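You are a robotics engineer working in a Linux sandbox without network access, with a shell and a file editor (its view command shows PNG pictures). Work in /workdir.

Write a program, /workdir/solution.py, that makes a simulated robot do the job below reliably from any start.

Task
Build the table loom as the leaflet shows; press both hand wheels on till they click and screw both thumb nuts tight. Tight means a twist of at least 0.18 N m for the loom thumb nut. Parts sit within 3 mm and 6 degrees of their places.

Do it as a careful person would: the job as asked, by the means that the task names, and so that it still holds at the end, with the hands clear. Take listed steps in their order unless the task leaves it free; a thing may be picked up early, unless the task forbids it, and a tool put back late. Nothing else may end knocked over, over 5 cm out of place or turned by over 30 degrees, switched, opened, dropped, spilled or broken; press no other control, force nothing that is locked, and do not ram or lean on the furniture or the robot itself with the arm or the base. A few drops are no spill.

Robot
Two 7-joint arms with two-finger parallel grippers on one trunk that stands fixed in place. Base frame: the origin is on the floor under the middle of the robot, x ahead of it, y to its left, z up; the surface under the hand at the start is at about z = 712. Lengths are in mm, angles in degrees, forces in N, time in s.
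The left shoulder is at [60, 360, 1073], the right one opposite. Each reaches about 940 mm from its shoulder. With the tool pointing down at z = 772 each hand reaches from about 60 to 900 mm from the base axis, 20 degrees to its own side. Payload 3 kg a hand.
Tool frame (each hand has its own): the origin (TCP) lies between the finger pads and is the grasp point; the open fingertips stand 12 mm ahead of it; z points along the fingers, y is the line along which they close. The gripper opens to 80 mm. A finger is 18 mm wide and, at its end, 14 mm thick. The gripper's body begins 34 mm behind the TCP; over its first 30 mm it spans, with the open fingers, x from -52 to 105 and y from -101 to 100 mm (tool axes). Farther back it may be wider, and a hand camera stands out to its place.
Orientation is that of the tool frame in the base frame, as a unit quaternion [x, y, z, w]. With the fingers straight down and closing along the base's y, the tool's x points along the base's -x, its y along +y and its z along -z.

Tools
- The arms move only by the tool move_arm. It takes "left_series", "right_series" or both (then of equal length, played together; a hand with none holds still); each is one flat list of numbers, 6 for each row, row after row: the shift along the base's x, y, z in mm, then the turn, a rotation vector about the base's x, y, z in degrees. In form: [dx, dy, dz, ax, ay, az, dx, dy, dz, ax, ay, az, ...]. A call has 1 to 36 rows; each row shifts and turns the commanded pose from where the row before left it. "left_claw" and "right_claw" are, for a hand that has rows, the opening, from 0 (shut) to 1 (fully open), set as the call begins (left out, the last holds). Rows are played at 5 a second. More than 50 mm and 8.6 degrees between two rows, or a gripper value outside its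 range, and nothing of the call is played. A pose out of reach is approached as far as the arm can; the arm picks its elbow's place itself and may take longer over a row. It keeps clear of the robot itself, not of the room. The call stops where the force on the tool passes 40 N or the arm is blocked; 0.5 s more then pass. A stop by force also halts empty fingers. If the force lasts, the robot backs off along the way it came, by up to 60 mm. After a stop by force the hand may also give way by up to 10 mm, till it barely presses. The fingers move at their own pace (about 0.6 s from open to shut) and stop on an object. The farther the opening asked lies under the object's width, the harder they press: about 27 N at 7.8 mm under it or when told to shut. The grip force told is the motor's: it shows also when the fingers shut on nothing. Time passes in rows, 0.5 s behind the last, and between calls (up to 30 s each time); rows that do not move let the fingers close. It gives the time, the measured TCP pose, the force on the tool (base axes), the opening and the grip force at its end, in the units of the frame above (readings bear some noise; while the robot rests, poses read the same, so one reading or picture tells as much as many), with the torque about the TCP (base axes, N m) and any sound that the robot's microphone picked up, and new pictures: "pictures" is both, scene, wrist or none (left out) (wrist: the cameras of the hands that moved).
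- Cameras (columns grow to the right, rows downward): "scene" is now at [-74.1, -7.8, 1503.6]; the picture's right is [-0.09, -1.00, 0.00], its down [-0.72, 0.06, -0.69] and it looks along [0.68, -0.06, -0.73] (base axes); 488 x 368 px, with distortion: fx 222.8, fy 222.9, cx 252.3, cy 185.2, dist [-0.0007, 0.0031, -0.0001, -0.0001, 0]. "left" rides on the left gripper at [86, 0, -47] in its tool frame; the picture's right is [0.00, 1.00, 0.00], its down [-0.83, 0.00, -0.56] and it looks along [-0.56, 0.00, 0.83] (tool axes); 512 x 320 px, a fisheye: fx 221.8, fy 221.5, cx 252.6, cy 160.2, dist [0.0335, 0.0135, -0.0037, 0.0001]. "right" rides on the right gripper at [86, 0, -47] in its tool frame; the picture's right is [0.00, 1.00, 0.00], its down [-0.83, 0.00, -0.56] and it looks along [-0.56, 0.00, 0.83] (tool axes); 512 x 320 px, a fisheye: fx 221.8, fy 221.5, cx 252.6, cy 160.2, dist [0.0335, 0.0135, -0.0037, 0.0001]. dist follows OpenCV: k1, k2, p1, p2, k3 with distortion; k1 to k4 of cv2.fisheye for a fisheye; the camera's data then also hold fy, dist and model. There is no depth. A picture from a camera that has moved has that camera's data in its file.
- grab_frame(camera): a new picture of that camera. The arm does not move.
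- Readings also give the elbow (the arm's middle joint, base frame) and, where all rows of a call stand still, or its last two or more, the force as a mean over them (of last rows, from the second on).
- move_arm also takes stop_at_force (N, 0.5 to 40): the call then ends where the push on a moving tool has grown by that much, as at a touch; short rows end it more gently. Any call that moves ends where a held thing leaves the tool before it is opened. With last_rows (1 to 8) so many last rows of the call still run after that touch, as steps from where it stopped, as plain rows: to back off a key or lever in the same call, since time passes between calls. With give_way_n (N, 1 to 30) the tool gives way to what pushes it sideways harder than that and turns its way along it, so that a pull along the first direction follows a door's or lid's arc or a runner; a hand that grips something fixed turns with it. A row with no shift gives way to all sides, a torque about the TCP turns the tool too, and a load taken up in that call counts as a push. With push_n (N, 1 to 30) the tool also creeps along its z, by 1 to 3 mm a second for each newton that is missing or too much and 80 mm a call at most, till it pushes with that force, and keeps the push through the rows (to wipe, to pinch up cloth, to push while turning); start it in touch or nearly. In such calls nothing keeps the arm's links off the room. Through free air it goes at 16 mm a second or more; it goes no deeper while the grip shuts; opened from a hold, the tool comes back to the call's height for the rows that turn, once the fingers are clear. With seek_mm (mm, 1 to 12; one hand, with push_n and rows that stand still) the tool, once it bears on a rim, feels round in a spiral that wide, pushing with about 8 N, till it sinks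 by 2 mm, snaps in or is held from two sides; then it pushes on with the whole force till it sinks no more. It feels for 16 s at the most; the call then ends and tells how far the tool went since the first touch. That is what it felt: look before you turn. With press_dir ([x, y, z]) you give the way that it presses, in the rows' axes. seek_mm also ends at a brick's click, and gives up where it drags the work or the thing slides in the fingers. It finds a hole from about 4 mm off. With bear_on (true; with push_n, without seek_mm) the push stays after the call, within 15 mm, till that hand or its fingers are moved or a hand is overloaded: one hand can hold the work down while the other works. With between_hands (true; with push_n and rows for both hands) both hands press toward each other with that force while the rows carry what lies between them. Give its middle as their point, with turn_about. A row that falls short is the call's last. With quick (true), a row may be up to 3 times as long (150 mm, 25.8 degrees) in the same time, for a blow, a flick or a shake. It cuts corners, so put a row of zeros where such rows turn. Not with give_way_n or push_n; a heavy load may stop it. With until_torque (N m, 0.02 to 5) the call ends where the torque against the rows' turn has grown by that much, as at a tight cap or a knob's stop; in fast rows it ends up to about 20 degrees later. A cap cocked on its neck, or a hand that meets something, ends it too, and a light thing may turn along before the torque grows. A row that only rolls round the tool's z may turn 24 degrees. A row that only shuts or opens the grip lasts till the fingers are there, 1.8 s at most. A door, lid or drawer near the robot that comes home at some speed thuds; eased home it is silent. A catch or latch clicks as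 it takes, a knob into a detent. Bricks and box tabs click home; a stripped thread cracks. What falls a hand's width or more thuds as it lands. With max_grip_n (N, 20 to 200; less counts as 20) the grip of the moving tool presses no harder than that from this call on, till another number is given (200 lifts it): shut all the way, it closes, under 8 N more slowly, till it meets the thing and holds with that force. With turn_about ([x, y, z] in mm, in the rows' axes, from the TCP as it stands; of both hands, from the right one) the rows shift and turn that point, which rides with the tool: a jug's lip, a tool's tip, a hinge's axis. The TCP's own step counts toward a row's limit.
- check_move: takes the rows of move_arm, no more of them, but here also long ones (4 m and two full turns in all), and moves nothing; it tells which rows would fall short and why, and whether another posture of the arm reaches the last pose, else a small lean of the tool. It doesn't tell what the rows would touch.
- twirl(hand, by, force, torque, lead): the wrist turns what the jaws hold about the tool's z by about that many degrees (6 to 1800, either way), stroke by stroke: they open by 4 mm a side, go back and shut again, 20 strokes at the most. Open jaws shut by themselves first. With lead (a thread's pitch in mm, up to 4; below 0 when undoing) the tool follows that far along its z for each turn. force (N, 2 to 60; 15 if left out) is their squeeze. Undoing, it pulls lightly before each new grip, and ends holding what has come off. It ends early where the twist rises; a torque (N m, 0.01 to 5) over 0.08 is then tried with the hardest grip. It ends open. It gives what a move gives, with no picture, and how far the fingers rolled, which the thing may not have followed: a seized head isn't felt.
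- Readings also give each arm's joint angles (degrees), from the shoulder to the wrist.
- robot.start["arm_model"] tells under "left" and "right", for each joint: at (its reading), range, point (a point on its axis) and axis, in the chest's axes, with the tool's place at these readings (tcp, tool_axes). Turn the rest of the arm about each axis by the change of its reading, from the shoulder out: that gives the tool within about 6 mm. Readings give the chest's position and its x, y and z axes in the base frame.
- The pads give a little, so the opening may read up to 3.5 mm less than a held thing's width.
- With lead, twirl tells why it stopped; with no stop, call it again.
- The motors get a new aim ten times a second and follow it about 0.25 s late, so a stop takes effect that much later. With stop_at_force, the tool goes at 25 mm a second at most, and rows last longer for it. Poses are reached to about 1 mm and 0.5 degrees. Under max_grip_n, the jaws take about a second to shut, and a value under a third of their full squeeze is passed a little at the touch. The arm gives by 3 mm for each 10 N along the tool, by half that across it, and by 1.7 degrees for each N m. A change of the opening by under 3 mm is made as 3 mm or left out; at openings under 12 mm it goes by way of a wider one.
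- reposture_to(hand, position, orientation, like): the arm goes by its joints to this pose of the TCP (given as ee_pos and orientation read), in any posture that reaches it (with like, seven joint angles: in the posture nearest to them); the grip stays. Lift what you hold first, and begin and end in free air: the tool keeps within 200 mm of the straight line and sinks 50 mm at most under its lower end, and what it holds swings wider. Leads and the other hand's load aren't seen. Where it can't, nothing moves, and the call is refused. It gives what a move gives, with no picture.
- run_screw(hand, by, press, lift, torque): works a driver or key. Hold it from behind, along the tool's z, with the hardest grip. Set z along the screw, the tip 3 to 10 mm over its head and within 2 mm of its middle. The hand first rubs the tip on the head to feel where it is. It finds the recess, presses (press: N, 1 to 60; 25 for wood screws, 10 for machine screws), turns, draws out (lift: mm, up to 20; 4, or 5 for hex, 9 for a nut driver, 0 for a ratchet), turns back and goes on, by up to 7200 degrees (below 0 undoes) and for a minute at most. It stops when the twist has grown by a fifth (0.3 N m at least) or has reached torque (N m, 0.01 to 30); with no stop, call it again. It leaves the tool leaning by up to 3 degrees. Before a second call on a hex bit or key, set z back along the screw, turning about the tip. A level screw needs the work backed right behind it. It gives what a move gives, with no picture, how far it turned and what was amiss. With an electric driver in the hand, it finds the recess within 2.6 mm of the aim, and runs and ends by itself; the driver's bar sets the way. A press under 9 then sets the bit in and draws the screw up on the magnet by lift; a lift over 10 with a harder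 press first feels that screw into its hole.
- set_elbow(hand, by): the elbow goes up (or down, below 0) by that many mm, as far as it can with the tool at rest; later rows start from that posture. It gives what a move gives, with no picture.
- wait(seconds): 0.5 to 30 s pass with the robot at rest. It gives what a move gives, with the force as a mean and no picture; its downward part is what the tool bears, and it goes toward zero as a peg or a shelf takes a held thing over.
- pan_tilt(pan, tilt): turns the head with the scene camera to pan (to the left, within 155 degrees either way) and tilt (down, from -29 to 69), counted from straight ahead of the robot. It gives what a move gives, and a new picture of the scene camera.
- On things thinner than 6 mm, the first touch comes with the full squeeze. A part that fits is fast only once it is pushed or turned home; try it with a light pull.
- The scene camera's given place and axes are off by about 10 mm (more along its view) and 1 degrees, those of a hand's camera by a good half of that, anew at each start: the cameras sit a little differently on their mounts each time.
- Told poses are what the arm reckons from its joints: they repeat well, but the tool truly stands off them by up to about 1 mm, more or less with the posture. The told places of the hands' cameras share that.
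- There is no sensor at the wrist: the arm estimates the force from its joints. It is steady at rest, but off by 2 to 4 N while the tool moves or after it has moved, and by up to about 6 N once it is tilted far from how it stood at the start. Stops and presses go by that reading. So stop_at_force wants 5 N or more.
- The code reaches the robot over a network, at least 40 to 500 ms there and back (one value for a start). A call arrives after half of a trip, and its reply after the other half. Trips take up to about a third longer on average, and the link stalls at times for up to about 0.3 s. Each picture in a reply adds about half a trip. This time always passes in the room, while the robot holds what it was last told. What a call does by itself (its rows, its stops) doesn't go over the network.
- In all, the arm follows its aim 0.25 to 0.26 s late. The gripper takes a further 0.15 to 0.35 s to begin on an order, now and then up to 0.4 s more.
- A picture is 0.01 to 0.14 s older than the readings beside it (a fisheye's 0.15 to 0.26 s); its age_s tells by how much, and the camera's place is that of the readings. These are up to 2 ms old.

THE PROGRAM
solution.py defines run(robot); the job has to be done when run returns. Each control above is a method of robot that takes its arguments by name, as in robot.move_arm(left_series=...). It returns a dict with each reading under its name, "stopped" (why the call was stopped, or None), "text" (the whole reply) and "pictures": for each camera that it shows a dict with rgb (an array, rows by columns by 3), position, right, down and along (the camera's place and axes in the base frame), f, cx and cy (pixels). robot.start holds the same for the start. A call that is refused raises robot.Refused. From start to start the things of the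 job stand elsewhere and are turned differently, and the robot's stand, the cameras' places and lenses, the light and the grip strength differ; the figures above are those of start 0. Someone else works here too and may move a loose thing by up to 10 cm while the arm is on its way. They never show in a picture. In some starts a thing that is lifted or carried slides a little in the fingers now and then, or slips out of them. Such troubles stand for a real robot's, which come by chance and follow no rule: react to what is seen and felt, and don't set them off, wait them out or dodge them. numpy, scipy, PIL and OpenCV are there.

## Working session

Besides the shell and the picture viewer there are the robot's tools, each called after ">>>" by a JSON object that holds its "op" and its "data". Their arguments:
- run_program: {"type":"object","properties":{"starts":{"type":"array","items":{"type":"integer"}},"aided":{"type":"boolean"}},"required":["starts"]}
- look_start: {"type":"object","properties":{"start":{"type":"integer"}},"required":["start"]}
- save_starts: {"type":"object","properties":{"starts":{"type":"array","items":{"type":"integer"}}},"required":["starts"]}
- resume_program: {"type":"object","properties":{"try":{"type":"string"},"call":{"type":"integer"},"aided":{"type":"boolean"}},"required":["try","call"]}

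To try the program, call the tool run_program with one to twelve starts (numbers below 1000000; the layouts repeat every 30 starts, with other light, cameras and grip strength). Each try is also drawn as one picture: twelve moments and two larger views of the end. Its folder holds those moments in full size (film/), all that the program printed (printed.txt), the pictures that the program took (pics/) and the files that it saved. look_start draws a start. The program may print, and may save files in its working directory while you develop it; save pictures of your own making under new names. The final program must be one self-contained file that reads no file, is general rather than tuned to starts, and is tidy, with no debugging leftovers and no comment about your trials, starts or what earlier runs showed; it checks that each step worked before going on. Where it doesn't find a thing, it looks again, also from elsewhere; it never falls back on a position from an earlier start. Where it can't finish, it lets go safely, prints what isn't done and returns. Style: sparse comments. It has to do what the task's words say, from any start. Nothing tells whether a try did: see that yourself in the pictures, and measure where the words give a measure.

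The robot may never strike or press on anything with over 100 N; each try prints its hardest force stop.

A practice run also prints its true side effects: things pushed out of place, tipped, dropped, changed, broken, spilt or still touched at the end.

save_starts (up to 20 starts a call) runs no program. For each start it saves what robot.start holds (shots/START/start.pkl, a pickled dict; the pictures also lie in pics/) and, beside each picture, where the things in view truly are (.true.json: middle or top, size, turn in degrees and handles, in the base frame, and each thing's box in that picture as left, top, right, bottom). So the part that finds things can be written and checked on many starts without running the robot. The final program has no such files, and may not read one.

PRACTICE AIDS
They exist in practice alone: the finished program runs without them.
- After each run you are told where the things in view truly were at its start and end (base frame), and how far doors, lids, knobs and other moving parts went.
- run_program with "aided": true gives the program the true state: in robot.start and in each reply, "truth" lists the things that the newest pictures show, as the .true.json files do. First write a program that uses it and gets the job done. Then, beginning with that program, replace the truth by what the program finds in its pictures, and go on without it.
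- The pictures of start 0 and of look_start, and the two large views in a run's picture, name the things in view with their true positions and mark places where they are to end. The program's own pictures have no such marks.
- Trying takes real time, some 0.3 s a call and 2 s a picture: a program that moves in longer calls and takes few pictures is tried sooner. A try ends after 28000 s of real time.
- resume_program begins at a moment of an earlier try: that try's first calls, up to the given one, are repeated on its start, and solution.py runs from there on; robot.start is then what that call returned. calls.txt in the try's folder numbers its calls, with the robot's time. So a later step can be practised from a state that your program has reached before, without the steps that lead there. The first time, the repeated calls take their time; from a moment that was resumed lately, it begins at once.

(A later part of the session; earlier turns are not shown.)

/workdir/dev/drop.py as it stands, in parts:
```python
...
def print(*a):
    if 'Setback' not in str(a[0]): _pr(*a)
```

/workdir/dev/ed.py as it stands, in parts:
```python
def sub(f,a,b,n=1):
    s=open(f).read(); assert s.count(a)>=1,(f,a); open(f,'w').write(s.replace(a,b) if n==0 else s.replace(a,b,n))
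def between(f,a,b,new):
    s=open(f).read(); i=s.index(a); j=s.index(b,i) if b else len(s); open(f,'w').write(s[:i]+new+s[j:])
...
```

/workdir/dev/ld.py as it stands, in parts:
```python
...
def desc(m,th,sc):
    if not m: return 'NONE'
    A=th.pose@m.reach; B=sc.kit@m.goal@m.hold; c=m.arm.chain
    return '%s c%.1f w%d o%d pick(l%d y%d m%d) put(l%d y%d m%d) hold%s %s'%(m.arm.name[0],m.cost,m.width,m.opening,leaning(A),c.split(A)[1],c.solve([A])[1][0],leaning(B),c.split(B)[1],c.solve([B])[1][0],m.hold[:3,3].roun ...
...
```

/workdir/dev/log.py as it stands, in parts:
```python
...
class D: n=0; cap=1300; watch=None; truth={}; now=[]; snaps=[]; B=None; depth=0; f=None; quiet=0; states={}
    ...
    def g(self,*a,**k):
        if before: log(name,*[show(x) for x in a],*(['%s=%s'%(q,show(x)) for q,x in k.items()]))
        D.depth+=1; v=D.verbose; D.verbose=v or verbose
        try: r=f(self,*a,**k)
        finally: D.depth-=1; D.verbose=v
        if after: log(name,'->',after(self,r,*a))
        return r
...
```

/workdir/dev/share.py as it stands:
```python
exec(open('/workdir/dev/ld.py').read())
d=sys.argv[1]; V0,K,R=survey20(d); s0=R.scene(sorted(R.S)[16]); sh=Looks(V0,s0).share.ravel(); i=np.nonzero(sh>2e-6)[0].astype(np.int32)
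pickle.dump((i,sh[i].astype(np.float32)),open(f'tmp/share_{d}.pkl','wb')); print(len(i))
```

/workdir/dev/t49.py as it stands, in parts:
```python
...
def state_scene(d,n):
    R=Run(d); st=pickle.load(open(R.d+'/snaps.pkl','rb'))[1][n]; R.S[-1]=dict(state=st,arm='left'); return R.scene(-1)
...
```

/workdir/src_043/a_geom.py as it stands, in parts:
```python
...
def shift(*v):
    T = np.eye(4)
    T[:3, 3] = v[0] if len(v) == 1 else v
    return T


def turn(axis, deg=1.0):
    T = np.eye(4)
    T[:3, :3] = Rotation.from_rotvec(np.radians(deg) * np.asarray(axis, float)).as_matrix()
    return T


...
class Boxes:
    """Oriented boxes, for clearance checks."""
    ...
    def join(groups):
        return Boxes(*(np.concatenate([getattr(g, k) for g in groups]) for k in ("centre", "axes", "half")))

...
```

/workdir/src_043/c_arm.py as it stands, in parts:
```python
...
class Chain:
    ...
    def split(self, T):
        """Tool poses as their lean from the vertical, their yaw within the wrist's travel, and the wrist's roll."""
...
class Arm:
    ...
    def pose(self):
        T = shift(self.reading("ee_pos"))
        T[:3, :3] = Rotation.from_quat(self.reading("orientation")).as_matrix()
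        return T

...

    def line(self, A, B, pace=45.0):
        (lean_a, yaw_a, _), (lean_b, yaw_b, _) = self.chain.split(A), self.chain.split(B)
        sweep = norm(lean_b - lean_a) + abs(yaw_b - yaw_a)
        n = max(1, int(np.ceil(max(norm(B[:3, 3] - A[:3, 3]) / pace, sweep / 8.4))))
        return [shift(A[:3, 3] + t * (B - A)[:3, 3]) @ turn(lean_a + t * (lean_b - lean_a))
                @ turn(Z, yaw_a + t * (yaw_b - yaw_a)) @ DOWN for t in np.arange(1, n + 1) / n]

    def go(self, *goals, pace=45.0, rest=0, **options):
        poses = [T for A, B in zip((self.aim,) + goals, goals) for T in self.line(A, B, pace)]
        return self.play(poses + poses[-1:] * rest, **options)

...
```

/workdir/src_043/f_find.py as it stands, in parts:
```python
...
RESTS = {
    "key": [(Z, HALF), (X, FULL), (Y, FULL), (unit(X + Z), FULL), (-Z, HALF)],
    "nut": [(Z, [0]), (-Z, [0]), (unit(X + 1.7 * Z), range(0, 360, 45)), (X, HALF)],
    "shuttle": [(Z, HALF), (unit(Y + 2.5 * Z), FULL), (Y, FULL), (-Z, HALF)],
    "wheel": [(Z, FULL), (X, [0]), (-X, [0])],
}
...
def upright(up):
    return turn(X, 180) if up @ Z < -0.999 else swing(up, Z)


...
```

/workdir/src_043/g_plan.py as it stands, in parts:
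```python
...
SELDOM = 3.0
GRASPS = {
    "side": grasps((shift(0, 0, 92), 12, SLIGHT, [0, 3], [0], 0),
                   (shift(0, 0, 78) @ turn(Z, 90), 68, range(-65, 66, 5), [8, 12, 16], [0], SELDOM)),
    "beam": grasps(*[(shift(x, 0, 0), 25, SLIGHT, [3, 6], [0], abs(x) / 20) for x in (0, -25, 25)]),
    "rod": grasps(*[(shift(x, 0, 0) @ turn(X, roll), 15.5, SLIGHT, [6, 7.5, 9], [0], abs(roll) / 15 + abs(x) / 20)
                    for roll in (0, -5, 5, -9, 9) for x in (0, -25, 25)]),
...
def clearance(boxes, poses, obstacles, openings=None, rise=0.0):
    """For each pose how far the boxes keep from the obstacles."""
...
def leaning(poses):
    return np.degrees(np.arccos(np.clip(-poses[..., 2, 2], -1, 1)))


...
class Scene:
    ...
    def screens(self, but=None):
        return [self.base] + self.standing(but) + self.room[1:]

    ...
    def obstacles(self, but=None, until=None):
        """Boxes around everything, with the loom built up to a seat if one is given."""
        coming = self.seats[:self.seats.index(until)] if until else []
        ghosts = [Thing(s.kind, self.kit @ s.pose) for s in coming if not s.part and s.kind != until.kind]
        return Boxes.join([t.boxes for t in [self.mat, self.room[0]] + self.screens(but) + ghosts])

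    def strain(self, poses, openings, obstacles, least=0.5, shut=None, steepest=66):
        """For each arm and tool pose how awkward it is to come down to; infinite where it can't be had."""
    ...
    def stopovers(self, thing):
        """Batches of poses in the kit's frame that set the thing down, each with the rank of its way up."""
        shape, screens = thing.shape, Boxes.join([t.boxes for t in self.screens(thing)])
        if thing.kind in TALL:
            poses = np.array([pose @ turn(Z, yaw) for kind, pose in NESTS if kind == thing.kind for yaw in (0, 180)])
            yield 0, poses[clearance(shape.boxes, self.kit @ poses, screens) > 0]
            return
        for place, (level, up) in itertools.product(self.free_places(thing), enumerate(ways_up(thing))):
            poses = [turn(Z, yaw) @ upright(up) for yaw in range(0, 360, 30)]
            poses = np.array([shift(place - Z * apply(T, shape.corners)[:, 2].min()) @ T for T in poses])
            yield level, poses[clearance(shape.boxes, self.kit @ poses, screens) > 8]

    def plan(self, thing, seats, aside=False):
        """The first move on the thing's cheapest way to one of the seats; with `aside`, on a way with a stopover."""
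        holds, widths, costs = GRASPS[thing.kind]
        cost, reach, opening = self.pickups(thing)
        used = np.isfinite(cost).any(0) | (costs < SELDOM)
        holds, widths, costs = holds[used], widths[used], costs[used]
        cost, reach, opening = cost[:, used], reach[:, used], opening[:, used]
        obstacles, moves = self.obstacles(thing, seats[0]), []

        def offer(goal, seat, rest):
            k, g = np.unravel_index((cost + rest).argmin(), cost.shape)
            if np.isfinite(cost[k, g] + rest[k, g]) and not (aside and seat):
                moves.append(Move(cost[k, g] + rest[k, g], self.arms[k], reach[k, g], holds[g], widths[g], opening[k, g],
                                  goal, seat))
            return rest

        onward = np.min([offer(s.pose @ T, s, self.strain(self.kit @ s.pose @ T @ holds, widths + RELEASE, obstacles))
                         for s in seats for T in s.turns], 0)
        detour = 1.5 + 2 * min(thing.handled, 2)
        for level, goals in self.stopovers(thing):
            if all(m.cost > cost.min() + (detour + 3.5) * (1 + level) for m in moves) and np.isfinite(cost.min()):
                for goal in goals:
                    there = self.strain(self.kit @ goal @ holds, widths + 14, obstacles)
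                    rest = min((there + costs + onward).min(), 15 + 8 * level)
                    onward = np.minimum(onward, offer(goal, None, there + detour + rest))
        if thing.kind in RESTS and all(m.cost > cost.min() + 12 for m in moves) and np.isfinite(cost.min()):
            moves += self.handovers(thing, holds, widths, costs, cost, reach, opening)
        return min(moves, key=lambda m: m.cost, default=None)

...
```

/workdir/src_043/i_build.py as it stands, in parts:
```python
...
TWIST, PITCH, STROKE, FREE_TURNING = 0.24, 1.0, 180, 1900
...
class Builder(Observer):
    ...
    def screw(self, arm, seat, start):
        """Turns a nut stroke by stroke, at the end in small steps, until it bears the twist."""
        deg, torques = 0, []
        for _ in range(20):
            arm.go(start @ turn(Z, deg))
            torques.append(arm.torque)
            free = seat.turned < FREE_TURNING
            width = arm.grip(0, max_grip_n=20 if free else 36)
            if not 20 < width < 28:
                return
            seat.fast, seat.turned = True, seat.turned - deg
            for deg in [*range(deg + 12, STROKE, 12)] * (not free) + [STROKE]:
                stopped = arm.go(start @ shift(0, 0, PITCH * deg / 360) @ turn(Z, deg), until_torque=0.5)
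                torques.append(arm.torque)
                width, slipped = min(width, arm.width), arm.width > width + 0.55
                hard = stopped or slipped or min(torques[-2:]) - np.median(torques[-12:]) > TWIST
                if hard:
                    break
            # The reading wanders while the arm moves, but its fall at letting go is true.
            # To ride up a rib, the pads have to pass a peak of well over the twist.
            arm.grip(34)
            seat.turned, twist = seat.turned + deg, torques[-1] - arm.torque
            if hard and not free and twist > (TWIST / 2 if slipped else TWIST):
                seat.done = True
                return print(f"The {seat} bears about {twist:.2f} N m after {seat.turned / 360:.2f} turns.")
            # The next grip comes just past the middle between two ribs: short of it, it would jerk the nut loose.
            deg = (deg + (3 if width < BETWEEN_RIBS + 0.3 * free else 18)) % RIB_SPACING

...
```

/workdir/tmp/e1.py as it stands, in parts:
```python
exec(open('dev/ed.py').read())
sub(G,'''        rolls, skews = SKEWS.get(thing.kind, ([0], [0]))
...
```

```bash
cd /workdir && export OMP_NUM_THREADS=1 OPENBLAS_NUM_THREADS=1; cat > tmp/e.py <<'E'
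exec(open('dev/ed.py').read())
sub(C,"def line(self, A, B, pace=45.0):","def line(self, A, B, pace=45.0, roll=ROW_TURN):")
sub(C,"sweep / 8.4","sweep / roll")
sub(C,"def go(self, *goals, pace=45.0, rest=0, **options):","def go(self, *goals, pace=45.0, roll=ROW_TURN, rest=0, **options):")
sub(C,"self.line(A, B, pace)]\n        return self.play","self.line(A, B, pace, roll)]\n        return self.play")
sub(I,"""            free = seat.turned < FREE_TURNING
""","""            free = seat.turned < FREE_TURNING
            roll = ROW_ROLL if free and seat.fast else ROW_TURN
""")
sub(I,"@ turn(Z, deg), until_torque=0.5)","@ turn(Z, deg), roll=roll, until_torque=0.5)")
sub(I,"""                return print(f"The {seat} bears about {twist:.2f} N m after {seat.turned / 360:.2f} turns.")""",
"""                return print(f"The {seat} bore {max(torques[-2:]) - arm.torque:.2f} N m after {seat.turned / 360:.2f} turns.")""")
sub(G,"range(-65, 66, 5), [8, 12, 16], [0], SELDOM)),","range(-115, 116, 5), [8, 12, 16], [0], SELDOM)),")
sub(G,"""            yield 0, poses[clearance(shape.boxes, self.kit @ poses, screens) > 0]
            return
""","""            yield 0, poses[clearance(shape.boxes, self.kit @ poses, screens) > 0]
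            # A side that has fallen flat may first have to be laid on the base with room beyond its top.
            if thing.kind == "side" and thing.pose[2, 2] < 0.7:
                poses = np.array([shift(x, 0, 6) @ turn(Z, yaw) @ upright(up)
                                  for x in (-28, 28) for yaw in (90, -90) for up in (Y, -Y)])
                yield 1, poses[clearance(shape.boxes, self.kit @ poses, screens) > -1]
            return
""")
E
python3 tmp/e.py; grep -n "TOUCH =\|TOUCH," src/c_arm.py; sed -n 1,12p src/c_arm.py
```

```text
93:TOUCH = 8.0

# ---------------------------------------------------------------- arms

class Trouble(Exception):
    """A step did not work out."""


def attempt(action, *arguments):
    try:
        action(*arguments)
    except Trouble as trouble:
        print(f"Setback: {trouble}.")
```

```bash
cd /workdir && export OMP_NUM_THREADS=1 OPENBLAS_NUM_THREADS=1; sed -i 's/^TOUCH = 8.0$/TOUCH, ROW_TURN, ROW_ROLL = 8.0, 8.4, 23.0/' src/c_arm.py; cat > dev/t52.py <<'E'
exec(open('/workdir/dev/t49.py').read().split("if __name__")[0])
def chain(sc,th,seats):
    for k in range(4):
        t0=time.time(); m=sc.plan(th,seats); print('   ',desc(m,th,sc),round(time.time()-t0,1))
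        if not m or m.seat: break
        th.pose=sc.kit@m.goal; th.handled+=1
sc=state_scene('043_start314',157); th=[t for t in sc.parts if t.kind=='side'][-1]; seats=[sc.seats[1]]
P0=th.pose
for name,P in [('as is',P0)]+[('x%d yaw%d'%(x,yaw),sc.kit@shift(x,0,6)@turn(Z,yaw)@upright(Y)) for x,yaw in ((70,90),(72,-90),(50,90),(60,100),(90,-90),(80,-75),(30,80))]:
    th.pose=P; th.handled=0; print(name); chain(sc,th,seats)
E
python3 dev/t52.py
```

```text
as is
    r c29.0 w68 o84 pick(l18 y2 m8) put(l19 y0 m22) hold[ 0.  8. 75.] ('stage', [28.0, 0.0, 6.0], 90) 0.2
    r c30.6 w68 o84 pick(l9 y179 m16) put(l9 y179 m16) hold[ 0.  8. 77.] ('stage', [28.0, 0.0, 6.0], 90) 0.3
    r c32.6 w68 o84 pick(l9 y179 m16) put(l9 y179 m16) hold[ 0.  8. 77.] ('stage', [28.0, 0.0, 6.0], 90) 0.3
    r c32.6 w68 o84 pick(l9 y179 m16) put(l9 y179 m16) hold[ 0.  8. 77.] ('stage', [28.0, 0.0, 6.0], 90) 0.3
x70 yaw90
    r c28.9 w68 o84 pick(l19 y0 m11) put(l19 y0 m22) hold[ 0.  8. 75.] ('stage', [28.0, 0.0, 6.0], 90) 0.2
    r c30.6 w68 o84 pick(l9 y179 m16) put(l9 y179 m16) hold[ 0.  8. 77.] ('stage', [28.0, 0.0, 6.0], 90) 0.3
    r c32.6 w68 o84 pick(l9 y179 m16) put(l9 y179 m16) hold[ 0.  8. 77.] ('stage', [28.0, 0.0, 6.0], 90) 0.3
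    r c32.6 w68 o84 pick(l9 y179 m16) put(l9 y179 m16) hold[ 0.  8. 77.] ('stage', [28.0, 0.0, 6.0], 90) 0.3
x72 yaw-90
    r c29.3 w68 o84 pick(l10 y179 m25) put(l9 y0 m16) hold[ 0. 12. 76.] ('stage', [28.0, 0.0, 6.0], 90) 0.2
    r c30.6 w68 o84 pick(l9 y179 m16) put(l9 y179 m16) hold[ 0.  8. 77.] ('stage', [28.0, 0.0, 6.0], 90) 0.3
    r c32.6 w68 o84 pick(l9 y179 m16) put(l9 y179 m16) hold[ 0.  8. 77.] ('stage', [28.0, 0.0, 6.0], 90) 0.3
    r c32.6 w68 o84 pick(l9 y179 m16) put(l9 y179 m16) hold[ 0.  8. 77.] ('stage', [28.0, 0.0, 6.0], 90) 0.3
x50 yaw90
    r c28.7 w68 o84 pick(l14 y179 m13) put(l14 y179 m19) hold[ 0.  8. 76.] ('stage', [28.0, 0.0, 6.0], 90) 0.3
    r c30.6 w68 o84 pick(l9 y179 m16) put(l9 y179 m16) hold[ 0.  8. 77.] ('stage', [28.0, 0.0, 6.0], 90) 0.3
    r c32.6 w68 o84 pick(l9 y179 m16) put(l9 y179 m16) hold[ 0.  8. 77.] ('stage', [28.0, 0.0, 6.0], 90) 0.3
    r c32.6 w68 o84 pick(l9 y179 m16) put(l9 y179 m16) hold[ 0.  8. 77.] ('stage', [28.0, 0.0, 6.0], 90) 0.3
x60 yaw100
    r c28.8 w68 o84 pick(l14 y9 m9) put(l14 y0 m19) hold[ 0.  8. 76.] ('stage', [28.0, 0.0, 6.0], 90) 0.2
    r c30.6 w68 o84 pick(l9 y179 m16) put(l9 y179 m16) hold[ 0.  8. 77.] ('stage', [28.0, 0.0, 6.0], 90) 0.3
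    r c32.6 w68 o84 pick(l9 y179 m16) put(l9 y179 m16) hold[ 0.  8. 77.] ('stage', [28.0, 0.0, 6.0], 90) 0.3
    r c32.6 w68 o84 pick(l9 y179 m16) put(l9 y179 m16) hold[ 0.  8. 77.] ('stage', [28.0, 0.0, 6.0], 90) 0.3
x90 yaw-90
    r c29.2 w68 o84 pick(l5 y179 m25) put(l4 y0 m11) hold[ 0. 12. 77.] ('stage', [28.0, 0.0, 6.0], 90) 0.3
    r c30.6 w68 o84 pick(l9 y179 m16) put(l9 y179 m16) hold[ 0.  8. 77.] ('stage', [28.0, 0.0, 6.0], 90) 0.3
    r c32.6 w68 o84 pick(l9 y179 m16) put(l9 y179 m16) hold[ 0.  8. 77.] ('stage', [28.0, 0.0, 6.0], 90) 0.3
    r c32.6 w68 o84 pick(l9 y179 m16) put(l9 y179 m16) hold[ 0.  8. 77.] ('stage', [28.0, 0.0, 6.0], 90) 0.3
x80 yaw-75
    r c29.2 w68 o84 pick(l5 y194 m27) put(l4 y0 m11) hold[ 0. 12. 77.] ('stage', [28.0, 0.0, 6.0], 90) 0.3
    r c30.6 w68 o84 pick(l9 y179 m16) put(l9 y179 m16) hold[ 0.  8. 77.] ('stage', [28.0, 0.0, 6.0], 90) 0.3
    r c32.6 w68 o84 pick(l9 y179 m16) put(l9 y179 m16) hold[ 0.  8. 77.] ('stage', [28.0, 0.0, 6.0], 90) 0.3
    r c32.6 w68 o84 pick(l9 y179 m16) put(l9 y179 m16) hold[ 0.  8. 77.] ('stage', [28.0, 0.0, 6.0], 90) 0.3
x30 yaw80
    r c28.6 w68 o84 pick(l9 y169 m16) put(l9 y179 m16) hold[ 0.  8. 77.] ('stage', [28.0, 0.0, 6.0], 90) 0.3
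    r c30.6 w68 o84 pick(l9 y179 m16) put(l9 y179 m16) hold[ 0.  8. 77.] ('stage', [28.0, 0.0, 6.0], 90) 0.3
    r c32.6 w68 o84 pick(l9 y179 m16) put(l9 y179 m16) hold[ 0.  8. 77.] ('stage', [28.0, 0.0, 6.0], 90) 0.3
    r c32.6 w68 o84 pick(l9 y179 m16) put(l9 y179 m16) hold[ 0.  8. 77.] ('stage', [28.0, 0.0, 6.0], 90) 0.3
```

```bash
cd /workdir && export OMP_NUM_THREADS=1 OPENBLAS_NUM_THREADS=1; cat > dev/t52b.py <<'E'
exec(open('/workdir/dev/t49.py').read().split("if __name__")[0])
sc=state_scene('043_start314',157); th=[t for t in sc.parts if t.kind=='side'][-1]; seats=[sc.seats[1]]
holds,widths,costs=GRASPS['side']; ob=sc.obstacles(th,seats[0])
for level,goals in sc.stopovers(th):
    if level==0:
        on=np.min([sc.strain(sc.kit@g@holds,widths+14,ob) for g in goals],0)
        for k in (0,1): print('nest',k,sorted(set(leaning(holds[np.isfinite(on[k])&(widths>60)]).round())))
scr=Boxes.join([t.boxes for t in sc.screens(th)])
def tryp(P):
    if clearance(th.shape.boxes,[sc.kit@P],scr)[0]<-1: return '   x '
    c=sc.strain(sc.kit@P@holds,widths+14,ob)+on
    return '%5.0f'%c.min()
for yaw in (90,-90):
    print(yaw,[ (x,tryp(shift(x,0,6)@turn(Z,yaw)@upright(Y))) for x in range(-60,130,20)])
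for y in (345,400,450,300):
  for x in (-50,-100):
    print(x,y,[(yaw,tryp(shift(x,y,-14 if y>390 else 2)@turn(Z,yaw)@upright(Y))) for yaw in range(0,360,45)])
E
python3 dev/t52b.py
```

```text
nest 0 [np.float64(0.0), np.float64(5.0), np.float64(10.0), np.float64(15.0), np.float64(20.0), np.float64(25.0), np.float64(30.0), np.float64(35.0), np.float64(40.0), np.float64(45.0), np.float64(50.0), np.float64(55.0), np.float64(60.0), np.float64(65.0)]
nest 1 [np.float64(5.0), np.float64(10.0), np.float64(15.0), np.float64(20.0), np.float64(25.0), np.float64(30.0), np.float64(35.0), np.float64(40.0), np.float64(45.0), np.float64(50.0), np.float64(55.0), np.float64(60.0), np.float64(65.0)]
90 [(-60, '   x '), (-40, '  inf'), (-20, '  inf'), (0, '  inf'), (20, '  inf'), (40, '  inf'), (60, '  inf'), (80, '   x '), (100, '   x '), (120, '   x ')]
-90 [(-60, '   x '), (-40, '   x '), (-20, '   x '), (0, '   x '), (20, '   x '), (40, '   x '), (60, '   x '), (80, '  inf'), (100, '  inf'), (120, '  inf')]
-50 345 [(0, '  inf'), (45, '   x '), (90, '   x '), (135, '   x '), (180, '   x '), (225, '   x '), (270, '  inf'), (315, '   x ')]
-100 345 [(0, '  inf'), (45, '   x '), (90, '    3'), (135, '   x '), (180, '   x '), (225, '   x '), (270, '   x '), (315, '   x ')]
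-50 400 [(0, '   x '), (45, '   x '), (90, '   x '), (135, '   x '), (180, '   x '), (225, '   x '), (270, '   x '), (315, '   x ')]
-100 400 [(0, '   x '), (45, '   x '), (90, '   x '), (135, '   x '), (180, '   x '), (225, '   x '), (270, '   x '), (315, '   x ')]
-50 450 [(0, '   x '), (45, '   x '), (90, '   x '), (135, '    3'), (180, '    3'), (225, '   x '), (270, '   x '), (315, '   x ')]
-100 450 [(0, '   x '), (45, '   x '), (90, '   x '), (135, '    3'), (180, '    3'), (225, '    4'), (270, '   x '), (315, '   x ')]
-50 300 [(0, '   x '), (45, '   x '), (90, '   x '), (135, '   x '), (180, '    3'), (225, '   x '), (270, '    3'), (315, '   x ')]
-100 300 [(0, '   x '), (45, '   x '), (90, '   x '), (135, '   x '), (180, '   x '), (225, '   x '), (270, '   x '), (315, '   x ')]
```

```bash
cd /workdir && export OMP_NUM_THREADS=1 OPENBLAS_NUM_THREADS=1; cat > tmp/e.py <<'E'
exec(open('dev/ed.py').read())
between(G,"            # A side that has fallen flat","            return\n","")
sub(G,"if thing.kind in RESTS and all(m.cost","if thing.kind in (*RESTS, \"side\") and all(m.cost")
E
python3 tmp/e.py; sed -n '/def stopovers/,/def plan/p' src/g_plan.py; sed -i 's/if not m or m.seat: break/if m and m.handover: print("      handover",m.handover[0][:3].round(2).tolist(),m.handover[1][:3,3],leaning(m.handover[0]@m.hold),leaning(m.handover[0]@m.handover[1]))\n        if not m or m.seat: break/' dev/t52.py; python3 dev/t52.py
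```

```text
    def stopovers(self, thing):
        """Batches of poses in the kit's frame that set the thing down, each with the rank of its way up."""
        shape, screens = thing.shape, Boxes.join([t.boxes for t in self.screens(thing)])
        if thing.kind in TALL:
            poses = np.array([pose @ turn(Z, yaw) for kind, pose in NESTS if kind == thing.kind for yaw in (0, 180)])
            yield 0, poses[clearance(shape.boxes, self.kit @ poses, screens) > 0]
            return
        for place, (level, up) in itertools.product(self.free_places(thing), enumerate(ways_up(thing))):
            poses = [turn(Z, yaw) @ upright(up) for yaw in range(0, 360, 30)]
            poses = np.array([shift(place - Z * apply(T, shape.corners)[:, 2].min()) @ T for T in poses])
            yield level, poses[clearance(shape.boxes, self.kit @ poses, screens) > 8]

    def plan(self, thing, seats, aside=False):
as is
    r c8.1 w68 o84 pick(l18 y2 m8) put(l109 y-89 m-1) hold[ 0.  8. 75.] ('stage', [-50.0, 345.0, -4.0], 0) 0.5
      handover [[-1.0, 0.0, 0.0, 570.0], [-0.0, -0.57, 0.82, -0.21], [0.0, 0.82, 0.57, 892.9]] [ 0.  0. 92.] 55.000000000062165 55.00000000006215
    r c1.8 w12 o28 pick(l19 y0 m4) put(l20 y89 m25) hold[ 0.  0. 92.] far side 0.2
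x70 yaw90
    r c8.0 w68 o84 pick(l19 y0 m11) put(l109 y-89 m-1) hold[ 0.  8. 75.] ('stage', [-50.0, 345.0, -4.0], 0) 0.7
      handover [[-1.0, 0.0, 0.0, 570.0], [-0.0, -0.57, 0.82, -0.21], [0.0, 0.82, 0.57, 892.9]] [ 0.  0. 92.] 55.000000000062165 55.00000000006215
    r c1.8 w12 o28 pick(l19 y0 m4) put(l20 y89 m25) hold[ 0.  0. 92.] far side 0.2
x72 yaw-90
    r c8.6 w68 o84 pick(l15 y179 m21) put(l104 y-89 m-1) hold[ 0. 12. 75.] ('stage', [-50.0, 345.0, -4.0], 0) 0.6
      handover [[-1.0, 0.0, 0.0, 570.0], [-0.0, -0.61, 0.79, -0.21], [0.0, 0.79, 0.61, 892.9]] [ 0.  0. 92.] 52.500000000066336 52.500000000066336
    r c1.8 w12 o28 pick(l19 y0 m4) put(l20 y89 m25) hold[ 0.  0. 92.] far side 0.2
x50 yaw90
    r c7.8 w68 o84 pick(l14 y0 m13) put(l104 y-89 m-1) hold[ 0.  8. 76.] ('stage', [-50.0, 345.0, -4.0], 0) 0.8
      handover [[-1.0, 0.0, 0.0, 570.0], [-0.0, -0.61, 0.79, -0.21], [0.0, 0.79, 0.61, 892.9]] [ 0.  0. 92.] 52.500000000066336 52.500000000066336
    r c1.8 w12 o28 pick(l19 y0 m4) put(l20 y89 m25) hold[ 0.  0. 92.] far side 0.2
x60 yaw100
    r c7.9 w68 o84 pick(l19 y9 m14) put(l109 y-89 m-1) hold[ 0.  8. 75.] ('stage', [-50.0, 345.0, -4.0], 0) 0.7
      handover [[-1.0, 0.0, 0.0, 570.0], [-0.0, -0.57, 0.82, -0.21], [0.0, 0.82, 0.57, 892.9]] [ 0.  0. 92.] 55.000000000062165 55.00000000006215
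    r c1.8 w12 o28 pick(l19 y0 m4) put(l20 y89 m25) hold[ 0.  0. 92.] far side 0.2
x90 yaw-90
    r c8.6 w68 o84 pick(l10 y179 m21) put(l99 y-89 m-1) hold[ 0. 12. 76.] ('stage', [-50.0, 345.0, -4.0], 0) 0.5
      handover [[-1.0, 0.0, 0.0, 570.0], [-0.0, -0.64, 0.77, -0.21], [0.0, 0.77, 0.64, 892.9]] [ 0. -0. 95.] 50.000000000071154 50.000000000071154
    r c1.8 w12 o28 pick(l19 y0 m4) put(l20 y89 m25) hold[ 0.  0. 92.] far side 0.2
x80 yaw-75
    r c8.6 w68 o84 pick(l10 y194 m24) put(l99 y-89 m-1) hold[ 0. 12. 76.] ('stage', [-50.0, 345.0, -4.0], 0) 0.6
      handover [[-1.0, 0.0, 0.0, 570.0], [-0.0, -0.64, 0.77, -0.21], [0.0, 0.77, 0.64, 892.9]] [ 0. -0. 95.] 50.000000000071154 50.000000000071154
    r c1.8 w12 o28 pick(l19 y0 m4) put(l20 y89 m25) hold[ 0.  0. 92.] far side 0.2
x30 yaw80
    r c7.8 w68 o84 pick(l14 y-10 m19) put(l104 y-89 m-1) hold[ 0.  8. 76.] ('stage', [-50.0, 345.0, -4.0], 0) 0.7
      handover [[-1.0, 0.0, 0.0, 570.0], [-0.0, -0.61, 0.79, -0.21], [0.0, 0.79, 0.61, 892.9]] [ 0.  0. 92.] 52.500000000066336 52.500000000066336
    r c1.8 w12 o28 pick(l19 y0 m4) put(l20 y89 m25) hold[ 0.  0. 92.] far side 0.2
```

```bash
cd /workdir && cat mk.py | head -40; cat dev/log.py | cut -c1-220 | head -70; python3 mk.py resume=043_start314:157 stop=beam
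```

```text
# python3 mk.py [final] [stop=word] [resume=run:call] [extra=file]
import sys,glob,pickle,base64
a=dict((x+'=').split('=')[:2] for x in sys.argv[1:])
s='\n'.join(open(f).read() for f in sorted(glob.glob('/workdir/src/*.py')))
if 'final' not in a:
    R=None
    if 'resume' in a:
        d,n=a['resume'].split(':'); st=pickle.load(open(f'/workdir/runs/{d}/snaps.pkl','rb'))[1]
        import os,numpy as np
        fn=f'/workdir/tmp/share_{d}.pkl'
        if not os.path.exists(fn): os.system(f'python3 /workdir/dev/share.py {d}')
        st[int(n)]['share']=pickle.load(open(fn,'rb'))
        R=base64.b64encode(pickle.dumps((int(n),st[int(n)]))).decode()
    s+='\nSTOP=%r\nRESUME=%r\n'%(a.get('stop'),R)+open('/workdir/dev/am.py').read()+open('/workdir/dev/log.py').read()
    if 'extra' in a: s+=open(a['extra']).read()
open('/workdir/solution.py','w').write(s); compile(s,'s','exec')

# ================================================================ dev harness
import pickle, time, traceback
np.set_printoptions(precision=1,suppress=True,linewidth=200,sign=' ')
class D: n=0; cap=1300; watch=None; truth={}; now=[]; snaps=[]; B=None; depth=0; f=None; quiet=0; states={}
def log(*a):
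    if D.f is None: D.f=open('log.txt','w')
    D.f.write('%4d %6.1f '%(D.n,D.B.link.state['time'] if D.B else 0)+' '*D.depth+' '.join(str(x) for x in a)+'\n'); D.f.flush()
def f1(v): return '['+' '.join('%.1f'%x for x in np.ravel(v))+']'
def kitp(p): return f1(apply(inv(D.B.scene.kit),p))
def terr(th):
    nm={'wheel':'hand wheel'}.get(th.kind,th.kind)
    T=[t for t in D.now if nm in t['name']]
    if not T: return ''
    t=min(T,key=lambda t:norm(t['centre']-th.middle))
    return 'TRUE err'+f1(th.middle-t['centre'])+' yaw %.1f/%d tilt %.1f/%d'%(heading(th.pose[:3,0])%180,t['yaw']%180,angle(th.pose[:3,2],Z),t['tilt'])
_call=Link.call
def call(self,control,**k):
    D.n+=1
    if D.n>D.cap: print('CAP'); raise KeyboardInterrupt
    W=D.watch is not None and control=='move_arm' and 0.4<k.get('left_claw',k.get('right_claw',0))<0.45
    if W: k['pictures']='scene'
    r=_call(self,control,**k)
    if W:
        out=[]
        for t in r.get('truth') or []:
            c=np.array(t['centre'])-D.B.scene.kit[:3,3].round(); key=(t['name'].replace(' heddle','').split()[-1],c[0]>20,int(c[1]>40)-int(c[1]<-40)); o=D.watch.get(key,(c,t['tilt'])); D.watch[key]=o
            if 'nut' not in key[0] and (np.abs(c-o[0]).max()>1.5 or abs(t['tilt']-o[1])>3): out.append('%s%s t%d'%(key[0],c.astype(int).tolist(),t['tilt'])); D.watch[key]=c,t['tilt']
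        h='left' if 'left_series' in k else 'right'
        if out: log('watch','claw' if h+'_claw' in k else 'stroke' if 'until_torque' in k else 'move','w',r[h+'_width'],'F',f1(r[h+'_wrist_force']),*out)
    if control=='grab_frame': D.now=r.get('truth') or []
    extra=[l for l in r.get('text','').split('\n') if l and not l.startswith(('time','left_','right_','chest','head','left joint','right joint','stops so far','picture','truth'))]
    if control!='grab_frame':
        h=k.get('hand') or ('left' if 'left_series' in k else 'right')
        if extra or 'stop_at_force' in k or D.verbose:
            log('.',control,h[0],f1(r[h+'_ee_pos']),'F',f1(r[h+'_wrist_force']),'T',r[h+'_ft_torque'][2],'w',r[h+'_width'],' | '.join(extra).replace("the force on the tool changed by as much as was asked; the commanded p
    return r
Link.call=call; D.verbose=False
def state():
    B=D.B; s=B.scene
    return dict(kit=s.kit,parts=[(t.kind,t.pose,t.sure,t.handled) for t in s.parts],room=[(t.kind,t.pose,t.shape.pieces) for t in s.room],
        seats=[(s.parts.index(x.part) if x.part else None,x.done,x.pose.copy()) for x in s.seats],lost=[(t.kind,t.pose) for t in s.lost],
        arms=[(a.offset,a.cast,s.parts.index(a.load) if a.load else None,a.hold,a.pose,a.width) for a in B.arms])
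def restore(B,S):
    s=B.scene; s.move_kit(S['kit']@inv(s.kit)); s.parts=[]
    for k,p,su,h in S['parts']: t=Thing(k,np.array(p)); t.sure=su; t.handled=h; s.parts.append(t)
    s.room=[Thing(k,p,Shape(pc,500 if k=='table' else 50)) for k,p,pc in S['room']]; s.lost=[Thing(*x) for x in S['lost']]
    for x,(i,d,p) in zip(s.seats,S['seats']): x.part=None if i is None else s.parts[i]; x.done=d; x.pose=p; x.fast=d and x.kind in('wheel','nut')
    for a,(o,c,l,h,_,w) in zip(B.arms,S['arms']): a.offset=o; a.cast=c; a.load=None if l is None else s.parts[l]; a.hold=a.first_hold=h; a.gripped=w
_snap=Arm.snap
def snap(self):
    v=_snap(self); v.n=D.n; D.snaps.append(dict(n=D.n,arm=self.name,truth=D.now,state=state())); return v
Arm.snap=snap
def show(x):
    if isinstance(x,Thing): return x.kind+kitp(x.middle)
    if isinstance(x,Arm): return x.name
    if isinstance(x,Move): return 'move'
    if isinstance(x,View): return 'v%d'%x.n
    if isinstance(x,np.ndarray): return f1(x[:3,3]) if x.shape==(4,4) else f1(x)
    if isinstance(x,list): return '('+','.join(show(y) for y in x[:4])+')'
    if isinstance(x,float): return '%.2f'%x
    return str(x)
def wrap(cls,name,before=True,after=None,verbose=False):
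    f=getattr(cls,name,None)
    if f is None: return
    def g(self,*a,**k):
        if before: log(name,*[show(x) for x in a],*(['%s=%s'%(q,show(x)) for q,x in k.items()]))
        D.depth+=1; v=D.verbose; D.verbose=v or verbose
        try: r=f(self,*a,**k)
        finally: D.depth-=1; D.verbose=v
76919
```

>>> {"op": "resume_program", "data": {"try": "043_start314", "call": 157, "aided": true}}

```text
start 314: the program ran to its end; ended at 550 s after 65 calls; force stops 0; side effects: none; picture: runs/044_start314/film.png
truly, at the start (base frame, mm): loom side middle [665.0, 235.0, 784.0], turned 0.0 degrees; loom side middle [665.0, 175.0, 784.0], turned 0.0 degrees; loom beam middle [727.0, -284.0, 731.0], turned -90.0 degrees; loom rod middle [735.0, -404.0, 726.0], turned -90.0 degrees; blue heddle middle [740.0, 115.0, 757.0], turned -90.0 degrees; loom beam middle [727.0, -344.0, 731.0], turned -90.0 degrees; loom rod middle [735.0, -454.0, 726.0], turned -90.0 degrees; yellow heddle middle [740.0, 60.0, 757.0], turned -90.0 degrees; bearing key middle [569.0, 57.0, 731.0], turned -156.0 degrees; bearing key middle [498.0, 57.0, 725.0], turned -28.0 degrees; bearing key middle [593.0, 285.0, 725.0], turned 88.0 degrees; bearing key middle [495.0, 129.0, 725.0], turned -84.0 degrees; loom top bar middle [543.0, -80.0, 731.0], turned 0.0 degrees; loom shuttle middle [599.0, -167.0, 726.0], turned -170.0 degrees; loom hand wheel middle [580.0, -284.0, 738.0], turned -90.0 degrees; loom thumb nut middle [516.0, -321.0, 724.0], turned -90.0 degrees
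truly, at the end (base frame, mm): loom side middle [775.0, -111.0, 788.0], turned 90.0 degrees; loom side middle [655.0, -111.0, 788.0], turned -90.0 degrees; loom beam middle [728.0, -284.0, 731.0], turned -90.0 degrees; loom rod middle [735.0, -404.0, 726.0], turned -90.0 degrees; blue heddle middle [740.0, 115.0, 757.0], turned -90.0 degrees; loom beam middle [728.0, -344.0, 731.0], turned -90.0 degrees; loom rod middle [735.0, -454.0, 726.0], turned -90.0 degrees; yellow heddle middle [740.0, 60.0, 757.0], turned -90.0 degrees; bearing key middle [569.0, 57.0, 731.0], turned -156.0 degrees; bearing key middle [498.0, 57.0, 725.0], turned -28.0 degrees; bearing key middle [593.0, 285.0, 725.0], turned 88.0 degrees; bearing key middle [495.0, 129.0, 725.0], turned -84.0 degrees; loom top bar middle [543.0, -80.0, 731.0], turned 0.0 degrees; loom shuttle middle [549.0, -213.0, 726.0], turned 60.0 degrees; loom hand wheel middle [580.0, -284.0, 738.0], turned -90.0 degrees; loom thumb nut middle [516.0, -321.0, 724.0], turned -91.0 degrees
```

```bash
cd /workdir && W=170 ./L 044_start314 157 230 | grep -v " track " | head -60; python3 mk.py resume=039_start216:660; W=150 ./L 039_start216 655 665 | head; ls runs/039_start216
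```

```text
157 ===== far side
157 carry side[129.5 0.7 4.2] (far side)
157 inspect side[129.5 0.7 4.2]
161 inspect -> side[129.6 0 4.0] up[0 1.0 0]TRUE err[-1.9 -0.9 1.5] yaw 92.7/93 tilt 91.8/92
161 plan -> r c8.1 w68 o84 pick(l18 y2 m8) put(l109 y-89 m-1) hold[0 7.5 75.3] ('PASS', [-50.0, 345.0, -4.0], 0)
161 grasp side[129.6 0 4.0] move
165 . r [862.7 -108.9 745.1] F [-0.6 -0.7 -0.9] w 79.8 
167 . r [862.4 -109.1 769.0] F [-0.4 0.3 -1.2] w 67.6 
167 hand_over right [570.1 0.1 892.9] [0 0 92.0] 12
170 gauge side v170 marks 1.28 1.18 1.27 [-0.6 0.1 0.6 -0.2 -0.3 -0.1]   TRUE err[-1.6 -1.3 1.1] yaw 0.3/0 tilt 54.3/55
175 . l [572.1 76.6 947.3] F [0.2 1.8 1.3] w 24.4 
178 set_down left [-50.0 345.0 -4.0]
178 put left [-50.0 345.0 -4.0] [0 0 25.0] exact=False
183 gauge side v183 marks 1.41 1.41 1.41 [1.1 1.1 -0.1 -0.2 0.7 0.3] MOVED SLID TRUE err[-0.3 -1.2 0.8] yaw 179.5/0 tilt 0.7/0
185 gauge side v185 marks 1.50 1.48 1.50 [-0.4 -0.6 -0.3 0.1 -0.3 -0.1] MOVED SLID TRUE err[-0.1 -1.6 1.2] yaw 0.2/0 tilt 0.2/1
187 . l [665.3 233.0 821.0] F [-0.7 0.7 0.1] w 12.0 touch
187 lower -> True miss[0.9 -0.2 0.3 0.2 -0.3 0.2]
189 ===== far side
189 carry side[-50.0 345.0 52.5] (far side)
189 inspect side[-50.0 345.0 52.5]
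194 inspect -> side[-49.8 344.9 52.3] up[0 0 1.0]TRUE err[0 -2.2 1.3] yaw 0.2/0 tilt 0.2/0
194 plan -> r c1.8 w12 o28 pick(l20 y180 m5) put(l20 y-90 m24) hold[0 0 92.0] far side
194 grasp side[-49.8 344.9 52.3] move
195 wound right False [-144.0, -27.0, 111.0, 117.0, 30.0, 57.0, -48.0] [-28.0, 11.0, 0, 118.0, 0, 51.0, -28.0]
204 . r [662.7 234.0 821.3] F [-0.1 -0.8 0.4] w 28.2 
206 . r [662.8 233.6 846.0] F [-0.5 0 -2.4] w 12.0 
206 put right [60.0 0 0] [0 0 17.0]
211 gauge side v211 marks 0.94 0.89 0.94 [0.9 -0.7 0.4 0.1 0.1 0.1]   TRUE err[-0.9 -1.1 1.2] yaw 90.3/90 tilt 1.2/1
213 gauge side v213 marks 0.94 0.88 0.95 [-0.3 -0.2 -0.3 0.1 0 -0.1]   TRUE err[-0.8 -1.2 1.0] yaw 89.8/90 tilt 0.7/0
215 . r [775.2 -109.6 844.0] F [0.3 -0.7 -1.6] w 12.0 
216 . r [775.2 -109.3 834.9] F [1.1 -0.6 -0.3] w 12.0 
217 . r [775.0 -105.9 835.5] F [1.0 -3.2 0] w 12.0 
218 . r [775.4 -111.9 830.4] F [0 -1.4 -1.4] w 12.0 
218 hook -> free
219 . r [775.3 -112.7 825.2] F [-1.6 -1.5 0.1] w 12.0 touch
219 lower -> True miss[0 0.4 -0.5 0.2 0.5 0.2]
222 shows_seated -> True
222 ===== left beam
222 END
calls.txt
film
film.png
pics
printed.txt
snaps.pkl
solution.pyawk: fatal: cannot open file `/workdir/runs/039_start216/log.txt' for reading: No such file or directory
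```

View /workdir/runs/044_start314/film.png

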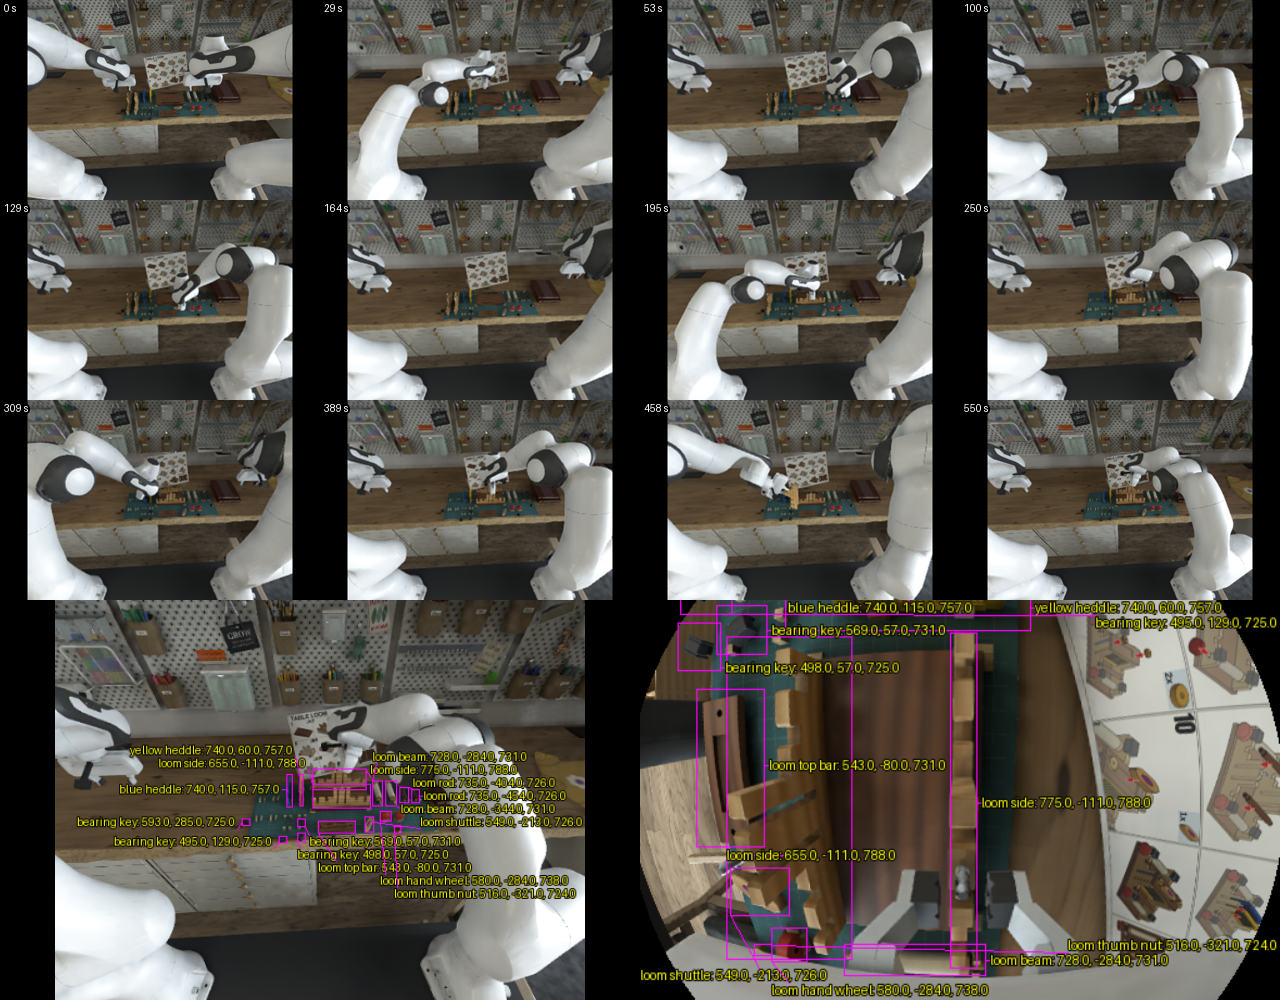

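>>> {"op": "resume_program", "data": {"try": "039_start216", "call": 660, "aided": true}}

```text
start 216: the program ran to its end; ended at 1339 s after 95 calls; force stops 0; side effects: none; picture: runs/045_start216/film.png
truly, at the start (base frame, mm): loom side middle [665.0, 235.0, 784.0], turned 0.0 degrees; loom side middle [665.0, 175.0, 784.0], turned 0.0 degrees; loom beam middle [727.0, -284.0, 731.0], turned -90.0 degrees; loom rod middle [735.0, -404.0, 726.0], turned -90.0 degrees; blue heddle middle [740.0, 115.0, 757.0], turned -90.0 degrees; loom beam middle [727.0, -344.0, 731.0], turned -90.0 degrees; loom rod middle [735.0, -454.0, 726.0], turned -90.0 degrees; yellow heddle middle [740.0, 60.0, 757.0], turned -90.0 degrees; bearing key middle [630.0, 73.0, 731.0], turned 119.0 degrees; bearing key middle [514.0, 35.0, 731.0], turned -171.0 degrees; bearing key middle [585.0, 42.0, 731.0], turned -102.0 degrees; bearing key middle [595.0, -207.0, 731.0], turned 51.0 degrees; loom top bar middle [543.0, -80.0, 731.0], turned 0.0 degrees; loom shuttle middle [613.0, -286.0, 726.0], turned 179.0 degrees; loom hand wheel middle [580.0, -284.0, 738.0], turned -90.0 degrees; loom thumb nut middle [699.0, -498.0, 719.0], turned 1.0 degrees
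truly, at the end (base frame, mm): loom side middle [777.0, -111.0, 788.0], turned 90.0 degrees; loom side middle [657.0, -110.0, 788.0], turned -90.0 degrees; loom beam middle [709.0, -10.0, 762.0], turned -90.0 degrees; loom rod middle [718.0, -48.0, 774.0], turned -90.0 degrees; blue heddle middle [717.0, -94.0, 791.0], turned -90.0 degrees; loom beam middle [709.0, -210.0, 762.0], turned -91.0 degrees; loom rod middle [718.0, -172.0, 774.0], turned -91.0 degrees; yellow heddle middle [717.0, -126.0, 791.0], turned -90.0 degrees; bearing key middle [777.0, -211.0, 783.0], turned 90.0 degrees; bearing key middle [657.0, -10.0, 783.0], turned 90.0 degrees; bearing key middle [656.0, -210.0, 783.0], turned -90.0 degrees; bearing key middle [777.0, -11.0, 783.0], turned -90.0 degrees; loom top bar middle [717.0, -110.0, 839.0], turned -90.0 degrees; loom shuttle middle [718.0, -111.0, 847.0], turned 90.0 degrees; loom hand wheel middle [635.0, -11.0, 762.0], turned -90.0 degrees; loom thumb nut middle [657.0, -110.0, 850.0], turned 68.0 degrees
Setback: the key does not sit right.
Setback: the key does not sit right.
The loom is built.
```

```bash
cd /workdir && python3 mk.py
```

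```text
(no output)
```

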